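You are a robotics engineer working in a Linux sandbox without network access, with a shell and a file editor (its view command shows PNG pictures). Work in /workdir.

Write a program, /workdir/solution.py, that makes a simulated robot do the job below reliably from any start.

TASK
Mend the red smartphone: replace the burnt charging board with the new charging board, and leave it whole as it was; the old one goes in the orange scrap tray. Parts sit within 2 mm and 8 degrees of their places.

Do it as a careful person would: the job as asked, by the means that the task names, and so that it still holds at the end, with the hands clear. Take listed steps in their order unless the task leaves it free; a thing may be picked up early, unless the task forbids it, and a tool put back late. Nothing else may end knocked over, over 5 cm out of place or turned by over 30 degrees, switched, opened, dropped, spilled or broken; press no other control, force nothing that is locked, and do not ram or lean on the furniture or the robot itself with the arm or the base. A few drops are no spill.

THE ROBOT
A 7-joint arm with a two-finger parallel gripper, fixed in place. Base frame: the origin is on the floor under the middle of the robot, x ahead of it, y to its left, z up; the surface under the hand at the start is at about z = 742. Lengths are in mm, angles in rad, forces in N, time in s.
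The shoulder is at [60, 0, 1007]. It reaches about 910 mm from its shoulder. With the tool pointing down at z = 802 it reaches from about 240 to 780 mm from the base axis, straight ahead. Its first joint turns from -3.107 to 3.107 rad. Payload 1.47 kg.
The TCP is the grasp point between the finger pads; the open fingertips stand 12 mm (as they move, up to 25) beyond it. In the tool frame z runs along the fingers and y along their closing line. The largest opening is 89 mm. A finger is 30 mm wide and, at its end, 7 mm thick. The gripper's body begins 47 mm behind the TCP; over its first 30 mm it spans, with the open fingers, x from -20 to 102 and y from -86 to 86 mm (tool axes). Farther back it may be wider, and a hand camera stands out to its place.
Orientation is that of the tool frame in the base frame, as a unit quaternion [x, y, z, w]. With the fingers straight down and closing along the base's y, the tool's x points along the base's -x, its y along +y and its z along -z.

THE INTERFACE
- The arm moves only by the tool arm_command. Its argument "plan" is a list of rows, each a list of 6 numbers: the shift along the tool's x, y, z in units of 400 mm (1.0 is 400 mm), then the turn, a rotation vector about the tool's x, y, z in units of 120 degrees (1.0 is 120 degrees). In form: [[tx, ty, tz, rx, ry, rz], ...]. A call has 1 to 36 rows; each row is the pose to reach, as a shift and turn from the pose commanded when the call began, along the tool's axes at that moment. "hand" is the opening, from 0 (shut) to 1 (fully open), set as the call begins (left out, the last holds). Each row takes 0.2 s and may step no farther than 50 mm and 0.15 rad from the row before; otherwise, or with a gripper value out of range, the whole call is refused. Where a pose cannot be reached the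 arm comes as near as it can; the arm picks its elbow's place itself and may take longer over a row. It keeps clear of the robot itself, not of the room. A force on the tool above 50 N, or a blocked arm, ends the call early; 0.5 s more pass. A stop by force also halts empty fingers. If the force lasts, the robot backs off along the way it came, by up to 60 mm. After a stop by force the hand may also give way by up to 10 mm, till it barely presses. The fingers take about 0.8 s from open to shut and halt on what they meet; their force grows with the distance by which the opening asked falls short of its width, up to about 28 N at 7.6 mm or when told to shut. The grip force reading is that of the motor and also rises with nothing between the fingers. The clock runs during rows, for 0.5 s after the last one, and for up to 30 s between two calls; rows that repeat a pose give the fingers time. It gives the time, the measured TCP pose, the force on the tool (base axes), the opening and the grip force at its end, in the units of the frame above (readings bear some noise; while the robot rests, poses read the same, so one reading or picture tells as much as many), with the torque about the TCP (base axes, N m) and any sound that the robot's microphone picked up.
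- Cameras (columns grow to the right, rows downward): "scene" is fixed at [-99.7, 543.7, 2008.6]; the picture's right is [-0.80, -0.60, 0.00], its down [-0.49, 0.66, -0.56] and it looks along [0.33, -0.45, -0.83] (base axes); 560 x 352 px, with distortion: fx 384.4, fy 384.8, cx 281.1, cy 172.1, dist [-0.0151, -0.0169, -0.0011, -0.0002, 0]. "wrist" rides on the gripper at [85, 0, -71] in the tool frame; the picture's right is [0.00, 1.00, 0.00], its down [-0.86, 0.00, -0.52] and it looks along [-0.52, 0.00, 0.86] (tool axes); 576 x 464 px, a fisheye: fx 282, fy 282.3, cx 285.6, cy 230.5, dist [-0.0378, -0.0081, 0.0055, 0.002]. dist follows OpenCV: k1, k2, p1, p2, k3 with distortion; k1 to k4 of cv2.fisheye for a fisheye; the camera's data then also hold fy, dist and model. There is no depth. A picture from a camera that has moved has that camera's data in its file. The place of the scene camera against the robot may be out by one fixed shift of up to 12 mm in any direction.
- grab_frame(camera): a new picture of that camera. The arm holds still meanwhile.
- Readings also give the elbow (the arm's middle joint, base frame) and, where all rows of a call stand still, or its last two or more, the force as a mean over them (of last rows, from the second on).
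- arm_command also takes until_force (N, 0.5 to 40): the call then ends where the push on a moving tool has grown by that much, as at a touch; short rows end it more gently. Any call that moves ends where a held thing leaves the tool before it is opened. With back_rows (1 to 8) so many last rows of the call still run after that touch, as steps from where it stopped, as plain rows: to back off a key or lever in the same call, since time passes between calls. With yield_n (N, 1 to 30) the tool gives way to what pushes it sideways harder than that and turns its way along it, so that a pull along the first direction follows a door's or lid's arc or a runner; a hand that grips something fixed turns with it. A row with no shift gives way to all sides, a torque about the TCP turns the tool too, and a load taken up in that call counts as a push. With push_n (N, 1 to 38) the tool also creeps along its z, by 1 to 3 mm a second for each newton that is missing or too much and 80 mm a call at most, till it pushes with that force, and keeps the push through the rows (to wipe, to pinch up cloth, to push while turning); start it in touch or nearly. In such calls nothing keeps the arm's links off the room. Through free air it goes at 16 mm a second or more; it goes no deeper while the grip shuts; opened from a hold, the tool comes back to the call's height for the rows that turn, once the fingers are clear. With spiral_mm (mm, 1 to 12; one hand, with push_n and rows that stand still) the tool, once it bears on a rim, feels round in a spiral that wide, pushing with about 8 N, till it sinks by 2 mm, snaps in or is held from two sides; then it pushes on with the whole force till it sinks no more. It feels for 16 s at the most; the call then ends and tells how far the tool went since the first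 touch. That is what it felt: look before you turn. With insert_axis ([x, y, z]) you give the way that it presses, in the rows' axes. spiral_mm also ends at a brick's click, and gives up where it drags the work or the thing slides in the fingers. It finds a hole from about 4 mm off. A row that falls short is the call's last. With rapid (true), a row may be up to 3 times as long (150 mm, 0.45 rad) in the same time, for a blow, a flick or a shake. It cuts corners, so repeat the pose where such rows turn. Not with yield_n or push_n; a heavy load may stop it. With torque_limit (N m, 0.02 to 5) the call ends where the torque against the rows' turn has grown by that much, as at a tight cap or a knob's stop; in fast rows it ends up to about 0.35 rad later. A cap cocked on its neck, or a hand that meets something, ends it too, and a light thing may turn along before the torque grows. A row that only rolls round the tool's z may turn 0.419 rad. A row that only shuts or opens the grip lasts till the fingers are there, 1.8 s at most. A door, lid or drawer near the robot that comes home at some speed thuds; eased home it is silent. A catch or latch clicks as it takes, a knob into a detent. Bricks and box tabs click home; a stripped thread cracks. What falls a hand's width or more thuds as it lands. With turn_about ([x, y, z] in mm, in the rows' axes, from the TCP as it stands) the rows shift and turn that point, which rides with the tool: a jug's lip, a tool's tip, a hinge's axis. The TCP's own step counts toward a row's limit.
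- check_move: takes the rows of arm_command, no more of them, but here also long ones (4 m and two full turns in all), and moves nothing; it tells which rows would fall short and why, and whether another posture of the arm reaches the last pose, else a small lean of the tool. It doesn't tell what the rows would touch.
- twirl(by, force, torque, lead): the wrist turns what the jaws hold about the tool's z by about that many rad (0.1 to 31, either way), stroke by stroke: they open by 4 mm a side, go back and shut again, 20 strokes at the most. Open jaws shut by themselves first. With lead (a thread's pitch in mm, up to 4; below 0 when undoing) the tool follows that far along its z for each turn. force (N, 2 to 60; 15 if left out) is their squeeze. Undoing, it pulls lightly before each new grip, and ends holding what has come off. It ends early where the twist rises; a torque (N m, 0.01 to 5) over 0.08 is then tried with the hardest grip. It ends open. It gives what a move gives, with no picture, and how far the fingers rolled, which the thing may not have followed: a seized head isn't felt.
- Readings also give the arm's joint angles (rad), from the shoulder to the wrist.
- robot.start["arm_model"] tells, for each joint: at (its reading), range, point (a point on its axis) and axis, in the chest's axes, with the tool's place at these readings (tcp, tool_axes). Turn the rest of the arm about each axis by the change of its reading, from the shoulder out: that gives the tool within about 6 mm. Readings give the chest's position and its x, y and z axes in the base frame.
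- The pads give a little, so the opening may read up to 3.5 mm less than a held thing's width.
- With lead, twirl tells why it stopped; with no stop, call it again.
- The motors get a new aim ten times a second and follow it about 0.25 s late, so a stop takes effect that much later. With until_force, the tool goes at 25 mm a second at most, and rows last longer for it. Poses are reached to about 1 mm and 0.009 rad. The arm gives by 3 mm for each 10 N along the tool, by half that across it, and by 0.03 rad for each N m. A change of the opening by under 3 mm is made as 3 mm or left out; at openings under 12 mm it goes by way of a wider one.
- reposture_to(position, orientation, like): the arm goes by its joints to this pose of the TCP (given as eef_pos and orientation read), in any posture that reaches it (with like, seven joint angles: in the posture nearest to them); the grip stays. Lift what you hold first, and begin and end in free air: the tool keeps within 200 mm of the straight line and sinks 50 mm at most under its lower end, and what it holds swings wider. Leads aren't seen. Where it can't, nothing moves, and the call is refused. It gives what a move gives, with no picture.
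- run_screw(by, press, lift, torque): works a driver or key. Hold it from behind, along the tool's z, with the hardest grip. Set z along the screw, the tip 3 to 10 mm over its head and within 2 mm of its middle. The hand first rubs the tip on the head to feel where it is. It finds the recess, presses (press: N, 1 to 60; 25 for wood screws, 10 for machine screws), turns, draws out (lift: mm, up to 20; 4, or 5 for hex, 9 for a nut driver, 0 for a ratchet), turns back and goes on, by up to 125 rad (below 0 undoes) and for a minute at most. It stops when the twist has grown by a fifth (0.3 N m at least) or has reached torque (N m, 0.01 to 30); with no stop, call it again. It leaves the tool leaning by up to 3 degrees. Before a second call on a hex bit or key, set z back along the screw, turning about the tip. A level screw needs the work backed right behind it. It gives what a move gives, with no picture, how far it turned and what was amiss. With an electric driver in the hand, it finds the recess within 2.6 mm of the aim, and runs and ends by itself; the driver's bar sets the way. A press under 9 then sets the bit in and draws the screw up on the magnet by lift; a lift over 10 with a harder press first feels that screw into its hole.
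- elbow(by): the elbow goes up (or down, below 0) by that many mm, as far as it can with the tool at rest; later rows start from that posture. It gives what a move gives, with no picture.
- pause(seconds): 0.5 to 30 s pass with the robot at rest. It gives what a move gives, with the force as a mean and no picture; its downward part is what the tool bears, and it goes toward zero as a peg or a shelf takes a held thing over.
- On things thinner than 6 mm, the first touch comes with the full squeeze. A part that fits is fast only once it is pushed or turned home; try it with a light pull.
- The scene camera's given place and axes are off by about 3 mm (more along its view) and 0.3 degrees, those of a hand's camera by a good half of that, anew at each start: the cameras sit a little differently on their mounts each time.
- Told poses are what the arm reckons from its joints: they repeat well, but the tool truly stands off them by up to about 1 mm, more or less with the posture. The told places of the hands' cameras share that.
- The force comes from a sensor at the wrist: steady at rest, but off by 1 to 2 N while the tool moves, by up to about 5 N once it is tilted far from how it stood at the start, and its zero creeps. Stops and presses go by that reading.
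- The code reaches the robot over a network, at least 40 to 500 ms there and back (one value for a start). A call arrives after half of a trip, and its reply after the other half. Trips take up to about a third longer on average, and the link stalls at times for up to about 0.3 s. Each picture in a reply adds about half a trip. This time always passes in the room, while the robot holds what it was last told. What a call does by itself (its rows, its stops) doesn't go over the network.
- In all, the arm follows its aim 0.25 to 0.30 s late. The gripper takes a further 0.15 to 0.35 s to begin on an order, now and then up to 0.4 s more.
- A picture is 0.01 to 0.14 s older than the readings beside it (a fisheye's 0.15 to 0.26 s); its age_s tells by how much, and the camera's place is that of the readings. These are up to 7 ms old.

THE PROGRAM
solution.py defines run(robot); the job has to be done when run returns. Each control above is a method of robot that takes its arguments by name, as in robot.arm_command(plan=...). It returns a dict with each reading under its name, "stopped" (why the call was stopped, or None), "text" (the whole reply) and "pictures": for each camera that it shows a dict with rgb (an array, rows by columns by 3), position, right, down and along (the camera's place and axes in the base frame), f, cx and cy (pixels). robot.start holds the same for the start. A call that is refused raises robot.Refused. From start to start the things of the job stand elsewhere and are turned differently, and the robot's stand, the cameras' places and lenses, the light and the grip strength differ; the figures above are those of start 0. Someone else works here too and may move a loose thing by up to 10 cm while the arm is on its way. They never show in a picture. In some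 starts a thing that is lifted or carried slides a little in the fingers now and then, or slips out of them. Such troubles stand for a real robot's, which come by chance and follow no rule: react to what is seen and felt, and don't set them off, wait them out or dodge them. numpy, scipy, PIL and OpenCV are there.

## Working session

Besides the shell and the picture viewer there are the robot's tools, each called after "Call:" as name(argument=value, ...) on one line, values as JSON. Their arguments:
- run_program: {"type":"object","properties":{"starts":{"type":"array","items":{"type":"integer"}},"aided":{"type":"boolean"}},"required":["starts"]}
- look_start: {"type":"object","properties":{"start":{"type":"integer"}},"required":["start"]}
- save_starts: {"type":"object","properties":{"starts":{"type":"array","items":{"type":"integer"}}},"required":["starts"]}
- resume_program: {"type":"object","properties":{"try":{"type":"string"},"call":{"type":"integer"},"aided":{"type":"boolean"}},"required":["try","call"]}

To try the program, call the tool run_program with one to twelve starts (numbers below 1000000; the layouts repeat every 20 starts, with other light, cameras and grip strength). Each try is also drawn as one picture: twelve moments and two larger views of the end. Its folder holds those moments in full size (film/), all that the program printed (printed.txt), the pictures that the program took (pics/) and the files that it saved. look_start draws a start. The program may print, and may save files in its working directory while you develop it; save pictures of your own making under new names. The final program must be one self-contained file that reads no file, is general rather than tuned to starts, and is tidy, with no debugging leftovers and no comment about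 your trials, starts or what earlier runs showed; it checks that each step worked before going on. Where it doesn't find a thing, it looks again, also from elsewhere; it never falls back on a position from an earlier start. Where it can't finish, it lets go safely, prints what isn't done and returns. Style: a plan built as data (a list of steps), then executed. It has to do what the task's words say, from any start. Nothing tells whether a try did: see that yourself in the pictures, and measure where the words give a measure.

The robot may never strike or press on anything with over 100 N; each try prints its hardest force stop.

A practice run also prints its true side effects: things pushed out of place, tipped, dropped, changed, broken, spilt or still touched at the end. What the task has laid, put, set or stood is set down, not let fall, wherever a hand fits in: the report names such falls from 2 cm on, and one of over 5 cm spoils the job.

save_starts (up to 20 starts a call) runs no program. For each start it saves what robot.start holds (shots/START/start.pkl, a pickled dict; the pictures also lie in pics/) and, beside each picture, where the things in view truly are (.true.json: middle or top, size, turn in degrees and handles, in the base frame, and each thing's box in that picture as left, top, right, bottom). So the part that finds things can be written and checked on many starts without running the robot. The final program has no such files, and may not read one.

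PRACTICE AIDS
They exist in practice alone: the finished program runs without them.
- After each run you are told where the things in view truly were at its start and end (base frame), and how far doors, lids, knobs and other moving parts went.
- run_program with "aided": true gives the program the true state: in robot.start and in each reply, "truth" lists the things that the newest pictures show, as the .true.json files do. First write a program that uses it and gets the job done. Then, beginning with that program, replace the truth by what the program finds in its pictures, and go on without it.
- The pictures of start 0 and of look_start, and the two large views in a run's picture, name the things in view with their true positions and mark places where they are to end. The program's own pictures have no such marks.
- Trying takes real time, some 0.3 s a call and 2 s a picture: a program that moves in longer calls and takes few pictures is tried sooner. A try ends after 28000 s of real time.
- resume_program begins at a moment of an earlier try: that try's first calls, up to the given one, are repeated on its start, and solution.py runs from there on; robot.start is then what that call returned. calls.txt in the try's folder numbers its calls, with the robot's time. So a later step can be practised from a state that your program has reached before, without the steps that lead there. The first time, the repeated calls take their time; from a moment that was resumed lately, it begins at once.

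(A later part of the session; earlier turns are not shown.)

```bash
cd /workdir && wc -l src/*.py dev/*.py && cat build.sh
```

```text
  208 src/a_arm.py
   94 src/b_cam.py
  193 src/c_see.py
  257 src/d_bench.py
  255 src/e_job.py
  143 dev/aid1.py
   42 dev/ba.py
   25 dev/ba2.py
   18 dev/cam.py
   19 dev/e1.py
   18 dev/e10.py
    9 dev/e11.py
   21 dev/e12.py
   20 dev/e2.py
   17 dev/e3.py
   23 dev/e4.py
   20 dev/e5.py
   14 dev/e6.py
   13 dev/e7.py
   17 dev/e8.py
   23 dev/e9.py
   17 dev/fing.py
    9 dev/g1.py
   22 dev/g10.py
   12 dev/g11.py
   11 dev/g2.py
   10 dev/g3.py
    8 dev/g4.py
   18 dev/g5.py
   12 dev/g6.py
   10 dev/g7.py
    4 dev/g8.py
   22 dev/g9.py
   75 dev/hook.py
   26 dev/lib.py
   92 dev/lib0.py
    6 dev/mk_resume.py
   10 dev/sheet.py
   15 dev/t_cal.py
   11 dev/x1.py
 1839 total
#!/bin/sh
# ./build.sh -> clean solution.py ; ./build.sh dev [extra.py] -> with logging hooks
cd /workdir; cat src/[a-z]_*.py > solution.py
if [ "$1" = dev ]; then cat dev/hook.py $2 >> solution.py; fi
python3 -m py_compile solution.py
```

```bash
cd /workdir && cat src/a_arm.py src/b_cam.py
```

```text
"""Replace the burnt charging board of the red smartphone in the repair jig.

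Lengths are in mm, forces in N and angles in degrees unless they are called rad.
Poses are 4 x 4 matrices in the base frame.
"""
from dataclasses import dataclass, field

import cv2
import numpy as np
from numpy.linalg import inv, norm
from scipy.optimize import least_squares
from scipy.spatial.transform import Rotation


class Trouble(Exception):
    """A step did not work."""


class Lost(Trouble):
    """A thing can't be found."""


class Dropped(Trouble):
    """The part is no longer between the fingers."""


# ---------------------------------------------------------------- geometry

DOWN = np.diag([-1.0, 1.0, -1.0, 1.0])  # fingers down, closing along y


def frame(x=0.0, y=0.0, z=0.0, yaw=0.0, pitch=0.0, roll=0.0):
    pose = np.eye(4)
    pose[:3, :3] = Rotation.from_euler("ZYX", [yaw, pitch, roll], degrees=True).as_matrix()
    pose[:3, 3] = x, y, z
    return pose


def twist(vector):
    """The pose of a shift followed by a rotation vector in rad."""
    pose = frame(*vector[:3])
    pose[:3, :3] = Rotation.from_rotvec(vector[3:]).as_matrix()
    return pose


def offset(start, end):
    """The shift and rotation vector that lead from one pose to another, in the first one's axes."""
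    step = inv(start) @ end
    return np.r_[step[:3, 3], Rotation.from_matrix(step[:3, :3]).as_rotvec()]


def carry(pose, points):
    return np.asarray(points, float) @ pose[:3, :3].T + pose[:3, 3]


def raised(pose, by):
    return frame(z=by) @ pose


def at_height(pose, z):
    return raised(pose, z - pose[2, 3])


def heading(pose):
    return np.degrees(np.arctan2(-pose[0, 1], pose[1, 1]))


def wrap(angle):
    return (angle + 180.0) % 360.0 - 180.0


# ---------------------------------------------------------------- the arm

FULL_OPENING = 89.0
POSTURE = [0.7, 0.0, 0.0, 1.9, 0.0, 1.25, -2.4]  # elbow up, far from the joints' limits
SHOULDER = np.array([60.0, 0.0])
REACH = 712.0  # from the shoulder, with the fingers down


def finger_reach(opening):
    """How far the fingertips stand beyond the TCP."""
    return float(np.interp(opening, [0, 15, 25, 40, 52, 62, 75, 89],
                           [24.0, 25.1, 25.2, 24.1, 22.5, 20.6, 17.2, 12.2]))


def bearing(pose):
    x, y = pose[:2, 3] - SHOULDER
    return np.degrees(np.arctan2(y, x))


def wrist_turn(pose):
    """The last joint's angle in the working posture, with the sign of the heading."""
    return wrap(heading(pose) - bearing(pose) + 180.0)


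def reachable(pose):
    wrist = carry(pose, (0, 0, -150))
    return norm(wrist[:2] - SHOULDER) < REACH and abs(wrist_turn(pose)) < 169


def told_pose(reply):
    pose = frame(*reply["eef_pos"])
    pose[:3, :3] = Rotation.from_quat(reply["orientation"]).as_matrix()
    return pose


class Arm:
    """Moves to absolute poses, keeping track of the commanded pose that rows are relative to."""

    def __init__(self, robot):
        self.robot = robot
        self.sounds = ""
        self._read(robot.start)
        self.aim = self.pose

    def _read(self, reply):
        self.pose = told_pose(reply)
        self.force = np.array(reply.get("mean force", reply["ft_force"]), float)
        self.width = reply["width"]
        self.stopped = reply["stopped"] or ""
        self.sounds += " ".join(line for line in reply["text"].split("\n") if "heard" in line)

    @property
    def lowest(self):
        """The height of the fingertips' lowest corner."""
        return carry(self.pose, [(x, 0, finger_reach(self.width)) for x in (-15, 15)])[:, 2].min()

    def _path(self, goals, step):
        """Poses no farther apart than a row allows; the heading keeps within the wrist's range."""
        path, here = [], self.aim
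        for goal in goals:
            turn = wrist_turn(goal) + bearing(goal) - wrist_turn(here) - bearing(here)
            lean = offset(frame(yaw=turn) @ here, goal)[3:]
            shift = goal[:3, 3] - here[:3, 3]
            count = int(max(norm(shift) / step, (abs(np.radians(turn)) + norm(lean)) / 0.14)) + 1
            for share in np.arange(1, count + 1) / count:
                pose = frame(yaw=share * turn) @ here @ twist(np.r_[0, 0, 0, share * lean])
                pose[:3, 3] = here[:3, 3] + share * shift
                path.append(pose)
            here = goal
        return path

    def _send(self, path, **options):
        start = self.aim
        scale = [400.0] * 3 + [np.radians(120.0)] * 3
        rows = [(offset(start, pose) / scale).tolist() for pose in path]
        self._read(self.robot.arm_command(plan=rows, **options))
        self.aim = path[-1]
        error = offset(self.aim, self.pose)
        if self.stopped and "until_force" in options:
            way = offset(start, self.aim)
            self.aim = start @ twist(way * (offset(start, self.pose)[:3] @ way[:3]) / (way[:3] @ way[:3]))
        elif self.stopped:
            self.aim = self.pose
        elif norm(error[:3]) > 3.0 + 0.5 * norm(self.force) or norm(error[3:]) > 0.05:
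            self.aim = self.pose
            raise Trouble("a pose is out of reach")
        elif norm(self.force) < 1.5:
            self.aim = self.aim @ twist(0.25 * error)

    def move(self, *goals, step=40.0, rest=0, opening=None, holding=True, **options):
        """Goes through the poses in straight lines; a stop that was not asked for is a Trouble."""
        path = self._path(goals, step)
        path += path[-1:] * rest
        if opening is not None:
            options["hand"] = float(np.clip(opening / FULL_OPENING, 0.0, 1.0))
        while path:
            turned = [abs(wrist_turn(pose) - wrist_turn(self.aim)) for pose in path[:36]]
            count = int(np.sum(np.maximum.accumulate(turned) < 120))
            self._send(path[:count], **options)
            path = path[count:]
            if "left" in self.stopped:
                if holding:
                    raise Dropped("the part slipped out of the fingers")
                return self.move(goals[-1], step=step)
            if self.stopped and "until_force" in options:
                return
            if self.stopped:
                raise Trouble("the arm was stopped: " + self.stopped)

    def settle(self, goal, sideways=0.5, upright=0.3):
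        """Goes to a pose, and hops up and back until it has landed close to it."""
        self.move(goal, step=4)
        for _ in range(5):
            miss = self.pose[:3, 3] - goal[:3, 3]
            if norm(miss[:2]) < sideways and abs(miss[2]) < upright:
                return
            self.move(raised(goal, 2.0), goal)

    def touch(self, depth):
        """Sinks by that much at most, until it bears lightly on something; tells whether it does."""
        idle, lowest = self.force[2], self.aim[2, 3] - depth
        while self.aim[2, 3] > lowest + 0.3:
            self.move(at_height(self.aim, lowest), step=1.5, until_force=2.5)
            if self.stopped:
                self.move(raised(self.aim, -1.3), rest=2)
                if self.force[2] - idle > 1.5:
                    return True
        return False

    def jaws(self, opening):
        share = float(np.clip(opening / FULL_OPENING, 0.0, 1.0))
        self._read(self.robot.arm_command(plan=[[0.0] * 6] * 7, hand=share))

    def reposture(self, goal):
        turn = Rotation.from_matrix(goal[:3, :3]).as_quat()
        self._read(self.robot.reposture_to(position=goal[:3, 3].tolist(), orientation=turn.tolist(), like=POSTURE))
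        self.aim = self.pose


# ---------------------------------------------------------------- pictures

def camera_mount(start):
    """The pose of the hand's camera in the tool frame, as it is told."""
    data = start["pictures"]["wrist"]
    camera = frame(*data["position"])
    camera[:3, :3] = Rotation.from_matrix(np.column_stack([data["right"], data["down"], data["along"]])).as_matrix()
    return inv(told_pose(start)) @ camera


class Picture:
    """A fisheye picture of the hand's camera, taken at a pose of the tool."""

    def __init__(self, data, tool, mount):
        self.data, self.tool, self.mount = data, tool, mount
        self.rgb = np.asarray(data["rgb"], np.float32)

    @property
    def pose(self):
        return self.tool @ self.mount

    def project(self, points):
        pose = self.pose
        local = (np.asarray(points, float) - pose[:3, 3]) @ pose[:3, :3]
        radius = np.maximum(norm(local[..., :2], axis=-1), 1e-9)
        angle = np.arctan2(radius, local[..., 2])
        bent = angle * np.polyval(np.r_[self.data["dist"][3::-1], 1.0], angle ** 2)
        flat = local[..., :2] * (bent / radius)[..., None]
        return flat * [self.data["f"], self.data["fy"]] + [self.data["cx"], self.data["cy"]]

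    def sample(self, image, points):
        pixels = self.project(points).astype(np.float32)
        return cv2.remap(image, pixels[..., 0], pixels[..., 1], cv2.INTER_LINEAR)


def grid(pose, half_x, half_y, cell):
    """Points on a frame's xy plane: columns run along its x, rows along its y."""
    xs, ys = (np.arange(-round(half / cell), round(half / cell) + 1) * cell for half in (half_x, half_y))
    x, y = np.meshgrid(xs, ys)
    return carry(pose, np.dstack([x, y, np.zeros_like(x)]))


# The jig's frame: on the mat, under the middle of the phone, x toward the phone's top.
SCREWS = [((x, y, 10.0), 3.9) for x in (-73.9, 73.9) for y in (-33.05, 33.05)]
SCREWS += [((x, 0.0, 23.4), 2.6) for x in (-69.4, 69.4)]


def find_screw(picture, place, radius):
    """The pixel of a bright screw head near that place, or None."""
    cell = 0.2
    points = grid(frame(*place), 11, 11, cell)
    bright = cv2.GaussianBlur(picture.sample(picture.rgb, points).min(axis=2), (0, 0), 1)
    high, low = bright[30:-30, 30:-30].max(), np.percentile(bright, 40)
    if high < 1.5 * low + 15:
        return None
    count, labels, stats, _ = cv2.connectedComponentsWithStats(np.uint8(bright > (high + low) / 2))
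    for label in range(1, count):
        sides = stats[label, 2:4] * cell
        middle = points[labels == label].mean(axis=0)
        is_round = np.all(abs(sides - 2 * radius) < 1.2) and stats[label, 4] * cell ** 2 > 0.62 * sides.prod()
        if is_round and norm(middle - place) < 6:
            return picture.project(middle)
    return None


def calibrate(pictures, jig):
    """The camera's mount and the jig's pose that fit the screws seen in several pictures."""
    told = pictures[0].mount

    def apply(values):
        for picture in pictures:
            picture.mount = told @ twist(values[:6])
        return jig @ frame(values[6], values[7], 0.0, values[8])

    def residuals(values, sights):
        pose = apply(values)
        misses = [picture.project(carry(pose, screw)) - pixel for picture, screw, pixel in sights]
        return np.concatenate(misses + [values[:3] * 0.15, values[3:6] * 80.0])

    values = np.zeros(9)
    for _ in range(3):
        pose = apply(values)
        sights = [(picture, screw, find_screw(picture, carry(pose, screw), radius))
                  for picture in pictures for screw, radius in SCREWS]
        sights = [sight for sight in sights if sight[2] is not None]
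        if len(sights) < 4:
            break
        values = least_squares(residuals, values, args=(sights,), loss="soft_l1", f_scale=0.4,
                               x_scale=[1, 1, 1, 0.01, 0.01, 0.01, 1, 1, 1]).x
    if len(sights) < 2 * len(pictures) or np.median(abs(residuals(values, sights))) > 0.7:
        raise Trouble("the jig's screws are not where they should be")
    return told @ twist(values[:6]), apply(values)
```

```bash
cd /workdir && cat src/c_see.py
```

```text
# ---------------------------------------------------------------- what things look like

GREEN, GREY, BLACK = (70, 125, 85), (135, 130, 122), (45, 44, 44)
WHITE, BEIGE, SLATE = (185, 180, 172), (165, 145, 115), (75, 78, 82)
RED, ORANGE, BLUE = (135, 48, 56), (185, 105, 40), (45, 85, 140)


class Shape:
    """Coloured boxes (x from, to, y from, to, z from, to); the origin is in the middle of the underside."""

    def __init__(self, *boxes):
        spans = np.array([box[:6] for box in boxes], float)
        self.low, self.high = spans[:, 0::2], spans[:, 1::2]
        self.colours = np.array([box[6] for box in boxes], float)
        self.half = np.maximum(-self.low, self.high).max(axis=0)[:2]
        self.height = self.high[:, 2].max()

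    def padded(self, by):
        return Shape((*np.ravel([-self.half - by, self.half + by], "F"), -by, self.height + by, BLACK))

    def cast(self, eye, points):
        """For the rays from the eye through the points: whether they hit, and the colour there."""
        with np.errstate(divide="ignore", invalid="ignore"):
            rate = 1.0 / (points - eye)[..., None, :]
            first, second = (self.low - eye) * rate, (self.high - eye) * rate
        enter, leave = np.minimum(first, second), np.maximum(first, second).min(axis=-1)
        depth = enter.max(axis=-1)
        on_top = enter[..., 2] == depth
        depth[(depth > leave) | (leave < 0)] = np.inf
        box = depth.argmin(axis=-1)
        shade = np.where(np.take_along_axis(on_top, box[..., None], -1), 1.0, 0.55)
        return np.isfinite(depth.min(axis=-1)), self.colours[box] * shade

    def paint(self, eye, points, ground):
        hit, colour = self.cast(eye, points)
        return np.where(hit[..., None], colour, ground)

    def outlines(self):
        """Points along the upper and lower rims of the boxes, and the rims' directions."""
        points, ways = [], []
        for low, high in zip(self.low, self.high):
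            for along in (0, 1):
                length = high[along] - low[along]
                count = int(np.clip(length / 1.2, 2, 24))
                for side in (low, high):
                    for z in [high[2]] + [low[2]] * bool(high[2] - low[2] > 0.5):
                        rim = np.tile([side[0], side[1], z], (count, 1))
                        rim[:, along] = low[along] + length * np.linspace(0.15, 0.85, count)
                        points.append(rim)
                        ways.append(np.tile(np.eye(3)[along], (count, 1)))
        return np.vstack(points), np.vstack(ways)


COVER_BOXES = [(-62.7, 62.7, -29.8, 29.8, 0.0, 7.6, RED),
               (43.8, 54.4, 11.0, 21.4, 7.9, 8.0, WHITE),
               (46.0, 52.3, 13.0, 19.4, 8.0, 8.05, BLACK)]
COVER = Shape(*COVER_BOXES)
BOTTOM_COVER = Shape((-12.3, 12.3, -27.5, 27.5, 3.5, 5.0, WHITE),
                     (-7.9, -0.2, -15.5, 0.1, 5.0, 5.05, GREY),
                     (-4.2, 2.7, 15.0, 22.1, 5.0, 5.05, GREY))
BATTERY = Shape((-24.3, 33.2, -25.0, 25.0, 0.0, 4.5, SLATE),
                (-33.6, -24.3, 6.3, 14.9, 4.4, 4.6, ORANGE),
                (-28.0, -25.7, -4.2, 6.3, 4.3, 4.5, WHITE))
SPEAKER = Shape((-7.4, 7.4, -9.6, 9.6, 0.0, 3.5, BLACK),
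                (-3.4, 5.3, -7.5, 7.5, 3.5, 3.6, WHITE),
                (-7.0, -4.7, -6.9, 6.9, 3.5, 3.6, (190, 70, 65)))


def board_shape(laminate, end_block, socket):
    return Shape((-8.3, 8.3, -25.0, 25.0, 0.0, 1.7, laminate),
                 (-7.9, 7.7, -25.0, -18.5, 1.7, 5.0, end_block),
                 (-7.9, 7.7, 18.5, 25.0, 1.7, 5.0, BLACK),
                 (-7.8, -1.6, 6.3, 14.9, 1.7, 4.6, socket[0]),
                 (4.1, 8.3, 6.4, 15.0, 1.7, 3.4, socket[1]))


NEW_BOARD = board_shape((68, 108, 70), BEIGE, (WHITE, WHITE))
BURNT_BOARD = board_shape((45, 55, 42), (70, 48, 32), ((70, 48, 32), BLACK))
TRAY = Shape((-54.0, 54.0, -41.5, 41.5, 3.0, 19.0, ORANGE))
CLOSED_JIG = Shape((-82.0, 82.0, -41.0, 41.0, 0.0, 9.0, BLACK),
                   (-76.0, 76.0, -15.5, 15.5, 9.0, 22.5, BLUE),
                   *[(*box[:4], box[4] + 23.0, box[5] + 23.0, box[6]) for box in COVER_BOXES])


class View(Picture):
    """A picture in which the gripper's own pixels are known."""

    def __init__(self, data, tool, mount, opening):
        super().__init__(data, tool, mount)
        self.tips = tool @ frame(z=finger_reach(opening))
        self.hues = hues(self.rgb)
        inner = opening / 2 - 1.0
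        boxes = [(-16, 16, inner, inner + 9, -60, 0, BLACK), (-18, 18, inner + 6, inner + 24, -60, -14, BLACK),
                 (-22, 22, inner + 6, 100, -70, -40, BLACK)]
        self.fingers = Shape(*boxes, *[(x0, x1, -y1, -y0, z0, z1, c) for x0, x1, y0, y1, z0, z1, c in boxes])

    def eye(self, pose):
        return carry(inv(pose), self.pose[:3, 3])

    def shows(self, points):
        pixels = self.project(points)
        inside = norm(pixels - [self.data["cx"], self.data["cy"]], axis=-1) < 0.98 * self.data["f"]
        inside &= (pixels[..., 1] > 2) & (pixels[..., 1] < self.data["cy"] + 0.55 * self.data["f"])
        return inside & ~self.fingers.cast(self.eye(self.tips), carry(inv(self.tips), points))[0]


def hues(rgb):
    """Brightness and two hues; the hues weigh more, since shade and sheen leave them alone."""
    return np.float32(rgb) @ np.float32([[0.2, 1, 0], [0.2, -1, -1], [0.2, 0, 1]])


def tones(rgb):
    """The same on a scale on which exposure and colour cast are mere offsets."""
    return hues(np.log(np.float32(rgb) + 12))


def likeness(view, shape, pose, ground=GREEN):
    """The correlation of the picture with the shape as it would look there, or 0 where it is mostly hidden."""
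    cell = max(0.5, shape.half.max() / 50)
    local = grid(frame(z=shape.height), *(shape.half + 3), cell)
    points = carry(pose, local)
    shown = view.shows(points)
    if shown.mean() < 0.45:
        return 0.0
    expected = cv2.GaussianBlur(shape.paint(view.eye(pose), local, ground), (0, 0), 1)
    a, b = (tone - tone.mean(axis=0) for tone in (tones(expected)[shown], tones(view.sample(view.rgb, points))[shown]))
    return float((a * b).sum() / (norm(a) * norm(b) + 1e-9))


def search(view, shape, around, radius, turn=180.0, ground=GREEN, margin=3.0):
    """The best few (correlation, pose) of a shape that lies flat within a radius and a turn of a pose."""
    cell = float(np.clip(shape.half.max() / 30, 0.6, 2.5))
    local = grid(frame(z=shape.height), *(shape.half + margin), cell)
    template = tones(cv2.GaussianBlur(shape.paint(np.array([0.01, 0.01, 1e4]), local, ground), (0, 0), 1))
    reach = radius + norm(shape.half + margin)
    points = grid(around @ frame(z=shape.height), reach, reach, cell)
    image = tones(view.sample(view.rgb, points))
    hidden = cv2.resize(np.float32(~view.shows(points[::3, ::3])), image.shape[1::-1])
    image = np.dstack([image, hidden])
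    middle = np.array(image.shape[:2]) // 2
    found = []
    for yaw in np.arange(-turn, turn + 1e-6, 5.0):
        warp = cv2.getRotationMatrix2D(middle.tolist(), yaw, 1.0)
        turned = cv2.warpAffine(image, warp, image.shape[1::-1], borderMode=cv2.BORDER_REPLICATE)
        scores = cv2.matchTemplate(np.ascontiguousarray(turned[..., :3]), template, cv2.TM_CCOEFF_NORMED)
        rows, columns = np.ogrid[:scores.shape[0], :scores.shape[1]]
        x, y = (columns - scores.shape[1] // 2) * cell, (rows - scores.shape[0] // 2) * cell
        covered = cv2.blur(turned[..., 3], template.shape[1::-1])
        top, left = np.array(template.shape[:2]) // 2
        scores[(np.hypot(x, y) > radius) | (covered[top:-top, left:-left] > 0.3)] = 0
        row, column = np.unravel_index(scores.argmax(), scores.shape)
        found.append((float(scores[row, column]), around @ frame(yaw=yaw) @ frame(x[0, column], y[row, 0])))
    best = []
    for score, pose in sorted(found, key=lambda item: -item[0]):
        if all(np.any(abs(offset(other, pose)) > [8, 8, 8, 1, 1, 0.6]) for _, other in best):
            best.append((score, pose))
    return best[:3]


def edge_scores(view, shape, pose, steps, width, ground):
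    """How strongly the picture shows the shape's edges, for each of some small steps from a pose."""
    points, ways = shape.outlines()
    eye = view.eye(pose)
    across = np.cross(ways, points - eye)
    across /= norm(across, axis=1, keepdims=True)
    contrast = hues(shape.paint(eye, points + 0.2 * across, ground) - shape.paint(eye, points - 0.2 * across, ground))
    strength = norm(contrast, axis=1)
    use = (strength > 18) & view.shows(carry(pose, points + across)) & view.shows(carry(pose, points - across))
    if not use.any():
        return np.zeros(len(steps))
    points, across, contrast = points[use], across[use], contrast[use] / np.maximum(strength[use, None], 45)
    pixels = view.project(carry(pose, points))
    probe = view.project(carry(pose, points + width * across)) - pixels
    probe *= np.maximum(1.0, 0.9 / norm(probe, axis=1, keepdims=True))
    slopes = np.array([view.project(carry(pose @ twist(1e-3 * axis), points)) - pixels for axis in np.eye(6)]) / 1e-3
    moved = pixels + np.tensordot(steps, slopes, 1)
    ahead, behind = (cv2.remap(view.hues, np.float32(moved + sign * probe), None, cv2.INTER_CUBIC) for sign in (1, -1))
    return np.einsum("spc,pc->s", ahead - behind, contrast)


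def fit(views, shape, pose, shift=(2.5, 2.5, 0.0), turn=(0.0, 0.0, 4.0), ground=GREEN):
    """The pose near the given one at which the shape's edges lie best on the pictures' edges."""
    random = np.random.default_rng(0)
    spread = np.r_[shift, np.radians(turn)]
    for _ in range(11):
        steps = random.uniform(-1, 1, (400, 6)) * spread
        width = min(0.3 * spread[:3].max(), 1.5)
        scores = sum(edge_scores(view, shape, pose, steps, width, ground) for view in views)
        pose = pose @ twist(steps[np.argsort(scores)[-4:]].mean(axis=0))
        spread = spread * 0.65
    return pose
```

```bash
cd /workdir && cat src/d_bench.py
```

```text
# ---------------------------------------------------------------- the things of the job

@dataclass
class Part:
    name: str
    shape: Shape
    seat: np.ndarray  # its pose in the jig's frame
    grip: np.ndarray  # the middle of the fingertips' edges, in its own frame
    span: float  # its width between the fingers
    snaps: bool = False
    seated: bool = True
    pose: np.ndarray = None  # where it was last seen or left
    held: np.ndarray = None  # its pose in the tool frame while it is in the hand
    square: bool = False  # it is held just as its seat needs it


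def phone_parts():
    board_seat, board_grip = frame(-49.0, 0.0, 23.3), frame(z=1.9)
    # The speaker is taken with a lean, so that the fingers clear the board's sockets.
    speaker_grip = frame(0.0, 5.9, 1.7, yaw=-90.0, pitch=7.0)
    parts = [Part("battery cover", COVER, frame(0.0, 0.0, 23.0), frame(z=1.5), 60.0, snaps=True),
             Part("bottom cover", BOTTOM_COVER, frame(-46.6, 0.0, 25.0), frame(z=0.6), 54.7, snaps=True),
             Part("battery", BATTERY, frame(-12.0, 0.0, 23.3), frame(4.0, 0.0, 1.9), 50.0),
             Part("speaker", SPEAKER, frame(-50.0, -7.0, 25.0), speaker_grip, 14.8, snaps=True),
             Part("burnt board", BURNT_BOARD, board_seat, board_grip, 50.0),
             Part("new board", NEW_BOARD, board_seat, board_grip, 50.0, seated=False)]
    return {part.name: part for part in parts}


TABLE_Z = 742.0  # roughly; the true height is felt on the phone
PHONE_TOP, FENCE_TOP, TRAY_FLOOR = 31.0, 24.7, 4.0  # above the mat
TRAVEL = 65.0  # the TCP's height above the mat: clear of everything, yet low enough for a harmless slip
LOOKOUTS = [(440, 340), (480, 100), (220, 500), (440, -200), (200, -450)]
SCREW_VIEWS = [(-70, 0, 68, 0), (-10, 0, 108, 0), (-50, 0, 70, -90), (-10, -20, 108, -90), (-30, 0, 108, -180),
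               (-50, 0, 66, 0)]
MAP_HALF, MAP_CELL = np.array([210.0, 270.0]), 2.0


def level(pose, z=None):
    return frame(pose[0, 3], pose[1, 3], pose[2, 3] if z is None else z, heading(pose))


def lean(pose):
    return np.degrees(np.arccos(np.clip(pose[2, 2], -1.0, 1.0)))


def drawn_in(pose):
    """The pose, brought toward the robot as far as its reach asks."""
    way = carry(pose, (0, 0, -150))[:2] - SHOULDER
    return frame(*(way * min(0.0, (REACH - 5) / norm(way) - 1))) @ pose


def either_way(tool):
    """The tool's pose or its half turn, which grips alike; the camera keeps to the robot's side if it can."""
    for pose in sorted((tool, tool @ frame(yaw=180)), key=lambda pose: abs(wrap(heading(pose) + 40))):
        if reachable(pose):
            return pose
    raise Trouble("a place is out of reach")


class Bench:
    """What the robot knows of the workplace, and the ways in which it looks at it."""

    def __init__(self, robot):
        self.robot = robot
        self.arm = Arm(robot)
        self.mount = camera_mount(robot.start)
        self.parts = phone_parts()
        self.jig = self.tray = self.cells = self.free = None

    @property
    def mat(self):
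        return self.jig[2, 3]

    @property
    def in_hand(self):
        return next((part for part in self.parts.values() if part.held is not None), None)

    def travel(self, goal, height=TRAVEL, opening=None):
        """Rises, then goes over to that height above a pose."""
        z = self.mat + height
        self.arm.move(at_height(self.arm.aim, max(self.mat + TRAVEL, self.arm.aim[2, 3])), step=20)
        self.arm.move(at_height(goal, z), opening=opening, rest=1)

    def look(self, pose=None):
        if pose is not None:
            self.arm.move(drawn_in(pose), rest=1)
        data = self.robot.grab_frame(camera="wrist")["pictures"]["wrist"]
        view = View(data, self.arm.pose, self.mount, self.arm.width)
        if self.free is not None:
            self.note_free_mat(view)
        return view

    def look_at(self, place, yaw=0.0, height=TRAVEL + 10, beyond=35.0):
        """A picture of a place that is clear of the fingers."""
        tool = drawn_in(frame(*place[:3, 3], yaw) @ frame(beyond) @ DOWN)
        if not reachable(tool):
            tool = frame(*tool[:3, 3], bearing(tool) - 20) @ DOWN
        self.travel(tool, height)
        return self.look()

    def overviews(self):
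        """Pictures of the whole mat, one after the other, each from elsewhere."""
        for x, y, yaw in ((-60, -40, -20), (-60, 90, -20), (-20, 0, -90)):
            self.travel(self.arm.aim, 150)
            yield self.look(self.jig @ frame(x, y, 190, yaw, 12) @ DOWN)

    # ---- free places on the mat

    def note_free_mat(self, view):
        ray = self.cells - view.pose[:3, 3]
        shown = view.shows(self.cells) & (norm(ray[..., :2], axis=-1) < -1.1 * ray[..., 2])
        part = self.in_hand
        if part:
            pose = view.tool @ part.held
            shown &= ~part.shape.padded(5).cast(view.eye(pose), carry(inv(pose), self.cells))[0]
        red, green, blue = np.moveaxis(view.sample(cv2.blur(view.rgb, (2, 2)), self.cells), -1, 0)
        self.free[shown] = (green > 1.15 * np.maximum(red, blue))[shown]

    def room_for(self, half):
        """For each cell of the mat, how much bare mat there is round a rectangle of that half size."""
        kernel = np.ones(2 * np.int32(half[::-1] / MAP_CELL) + 1, np.uint8)
        fits = cv2.erode(cv2.medianBlur(np.uint8(self.free), 3), kernel, borderValue=0)
        return cv2.distanceTransform(fits, cv2.DIST_L2, 5) * MAP_CELL

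    def free_spot(self, part, rather=None):
        """A pose on bare mat near the phone, where the part can lie with room for the open fingers."""
        pads = carry(part.grip, [(x, y, 0) for x in (-15, 15) for y in (-part.span / 2 - 12, part.span / 2 + 12)])
        room = self.room_for(np.maximum(abs(pads[:, :2]).max(axis=0), part.shape.half))
        local = carry(inv(self.jig), self.cells)
        # The hand's body has to stay off the tall instruments and the leaflet behind the mat.
        room[(local[..., 0] > 80) | ((local[..., 0] > 10) & (local[..., 1] < -130))] = 0
        cost = norm(local - (-40, 0, 0), axis=-1) - 6 * np.minimum(room, 26)
        if rather is not None:
            cost[(norm(self.cells - rather[:3, 3], axis=-1) < 1) & (room >= 8)] = -np.inf
        for index in np.argsort(np.where(room >= 6, cost, np.inf), axis=None)[:np.sum(room >= 6)]:
            spot = frame(*self.cells.reshape(-1, 3)[index], heading(self.jig))
            if reachable(spot @ part.grip @ DOWN):
                return spot
        raise Trouble("there is no free place on the mat")

    # ---- finding things

    def find_jig(self):
        """Finds the closed phone in its jig, feels its height and calibrates the camera on the jig's screws."""
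        arm = self.arm
        for index, (x, y) in enumerate(LOOKOUTS):
            place = frame(x, y, TABLE_Z, min(0.0, bearing(frame(x, y)) - 25))
            lookout = place @ frame(z=270, pitch=15) @ DOWN
            if index == 0:
                arm.reposture(lookout)
            overview = self.look(lookout)
            score, jig = search(overview, CLOSED_JIG, place @ frame(40), 260, margin=10)[0]
            if score > 0.6:
                closer = self.look(frame(*jig[:3, 3]) @ frame(-50, 0, 190, -10, 10) @ DOWN)
                score, jig = search(closer, CLOSED_JIG, jig, 30, margin=10)[0]
                if score > 0.65:
                    break
        else:
            raise Trouble("the red phone is nowhere to be seen")
        arm.move(jig @ frame(-20, 0, PHONE_TOP + 50) @ DOWN, opening=15, rest=1)
        if not arm.touch(45):
            raise Trouble("the phone can't be felt")
        self.jig = at_height(jig, arm.lowest - PHONE_TOP)
        self.travel(arm.aim, 110, opening=FULL_OPENING)
        views = [self.look(self.jig @ frame(*pose) @ DOWN) for pose in SCREW_VIEWS]
        guess = fit(views, CLOSED_JIG, self.jig, (5, 5, 0), (0, 0, 4))
        self.mount, self.jig = calibrate(views, guess)
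        self.cells = grid(self.jig, *MAP_HALF, MAP_CELL)
        self.free = np.zeros(self.cells.shape[:2], bool)
        for view in (overview, closer):
            view.mount = self.mount
            self.note_free_mat(view)
        return closer

    def find_tray(self):
        """Looks for the tray from close by, and from above the mat if it is not where it was."""
        def guesses():
            if self.tray is not None:
                yield self.tray
            for view in self.overviews():
                score, pose = search(view, TRAY, level(self.jig), 250, 90, margin=8)[0]
                if score > 0.5:
                    yield pose

        for pose in guesses():
            for radius in (110, 30):
                view = self.look_at(pose, beyond=50)
                last, (score, pose) = pose, search(view, TRAY, pose, radius, 90, margin=8)[0]
                if score < 0.5:
                    break
                if norm(offset(last, pose)[:3]) < 25:
                    self.tray = fit([view], TRAY, pose, (7, 7, 0), (0, 0, 6))
                    return
        raise Trouble("the scrap tray is nowhere to be seen")

    def in_tray(self, pose):
        return self.tray is not None and np.all(abs(offset(self.tray, pose)[:2]) < TRAY.half - 8)

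    def on_jig(self, pose):
        return np.all(abs(offset(self.jig, pose)[:2]) < CLOSED_JIG.half)

    def ground_at(self, pose):
        return GREY if self.on_jig(pose) else ORANGE if self.in_tray(pose) else GREEN

    def confirm(self, part, pose):
        """Looks whether the part still lies flat, about where it was left; gives its pose or None."""
        view = self.look_at(pose, heading(pose @ part.grip), TRAVEL, beyond=10)
        ground = self.ground_at(pose)
        found = fit([view], part.shape, search(view, part.shape, pose, 8, 10, ground)[0][1], ground=ground)
        likely = likeness(view, part.shape, found, ground) > 0.6
        return found if likely and norm(offset(pose, found)[:3]) < 5 else None

    def examine(self, part, guess):
        """Measures the whole pose of a part that lies anyhow near a guess, from two sides; gives it or None."""
        ground = self.ground_at(guess)
        first = self.look_at(guess)
        score, guess = search(first, part.shape, guess, 25, ground=ground)[0]
        if score < 0.35:
            return None
        views = [first, self.look_at(guess, -90)]
        ray = (first.pose[:3, 3] - guess[:3, 3]) / (first.pose[2, 3] - guess[2, 3])

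        def merit(pose):
            return np.mean([likeness(view, part.shape, pose, ground) for view in views])

        starts = [frame(*(rise * ray)) @ guess for rise in np.arange(self.mat - guess[2, 3], 14, 2.0)]
        rough = sorted(starts, key=merit)[-3:]
        tilt = np.degrees(np.arctan2(7.0, part.shape.half[::-1]))
        pose = max((fit(views, part.shape, start, (2.5, 2.5, 2), (*tilt, 5), ground) for start in rough), key=merit)
        flat = fit(views, part.shape, level(pose, self.mat), ground=ground)
        pose = flat if merit(flat) > merit(pose) - 0.03 else pose
        pose = max((pose, pose @ frame(yaw=180)), key=merit)
        return pose if merit(pose) > 0.55 else None

    def sightings(self, part, view):
        """Where a picture seems to show the part, on the mat or on the phone, the likeliest first."""
        found = search(view, part.shape, level(self.jig), 260)
        found += search(view, part.shape, self.jig @ frame(z=FENCE_TOP), 85, ground=GREY, margin=1)
        return [pose for score, pose in sorted(found, key=lambda item: -item[0])[:3] if score > 0.42]

    def find(self, part, sure=True):
        """Brings the pose of a loose part up to date; it is sought all over the mat if it has gone."""
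        def attempts():
            if part.pose is not None:
                if sure:
                    yield self.confirm(part, part.pose)
                yield self.examine(part, part.pose)
            for view in self.overviews():
                for guess in self.sightings(part, view):
                    yield self.examine(part, guess)

        part.pose = next((pose for pose in attempts() if pose is not None), None)
        if part.pose is None:
            raise Lost(f"the {part.name} is nowhere to be seen")
```

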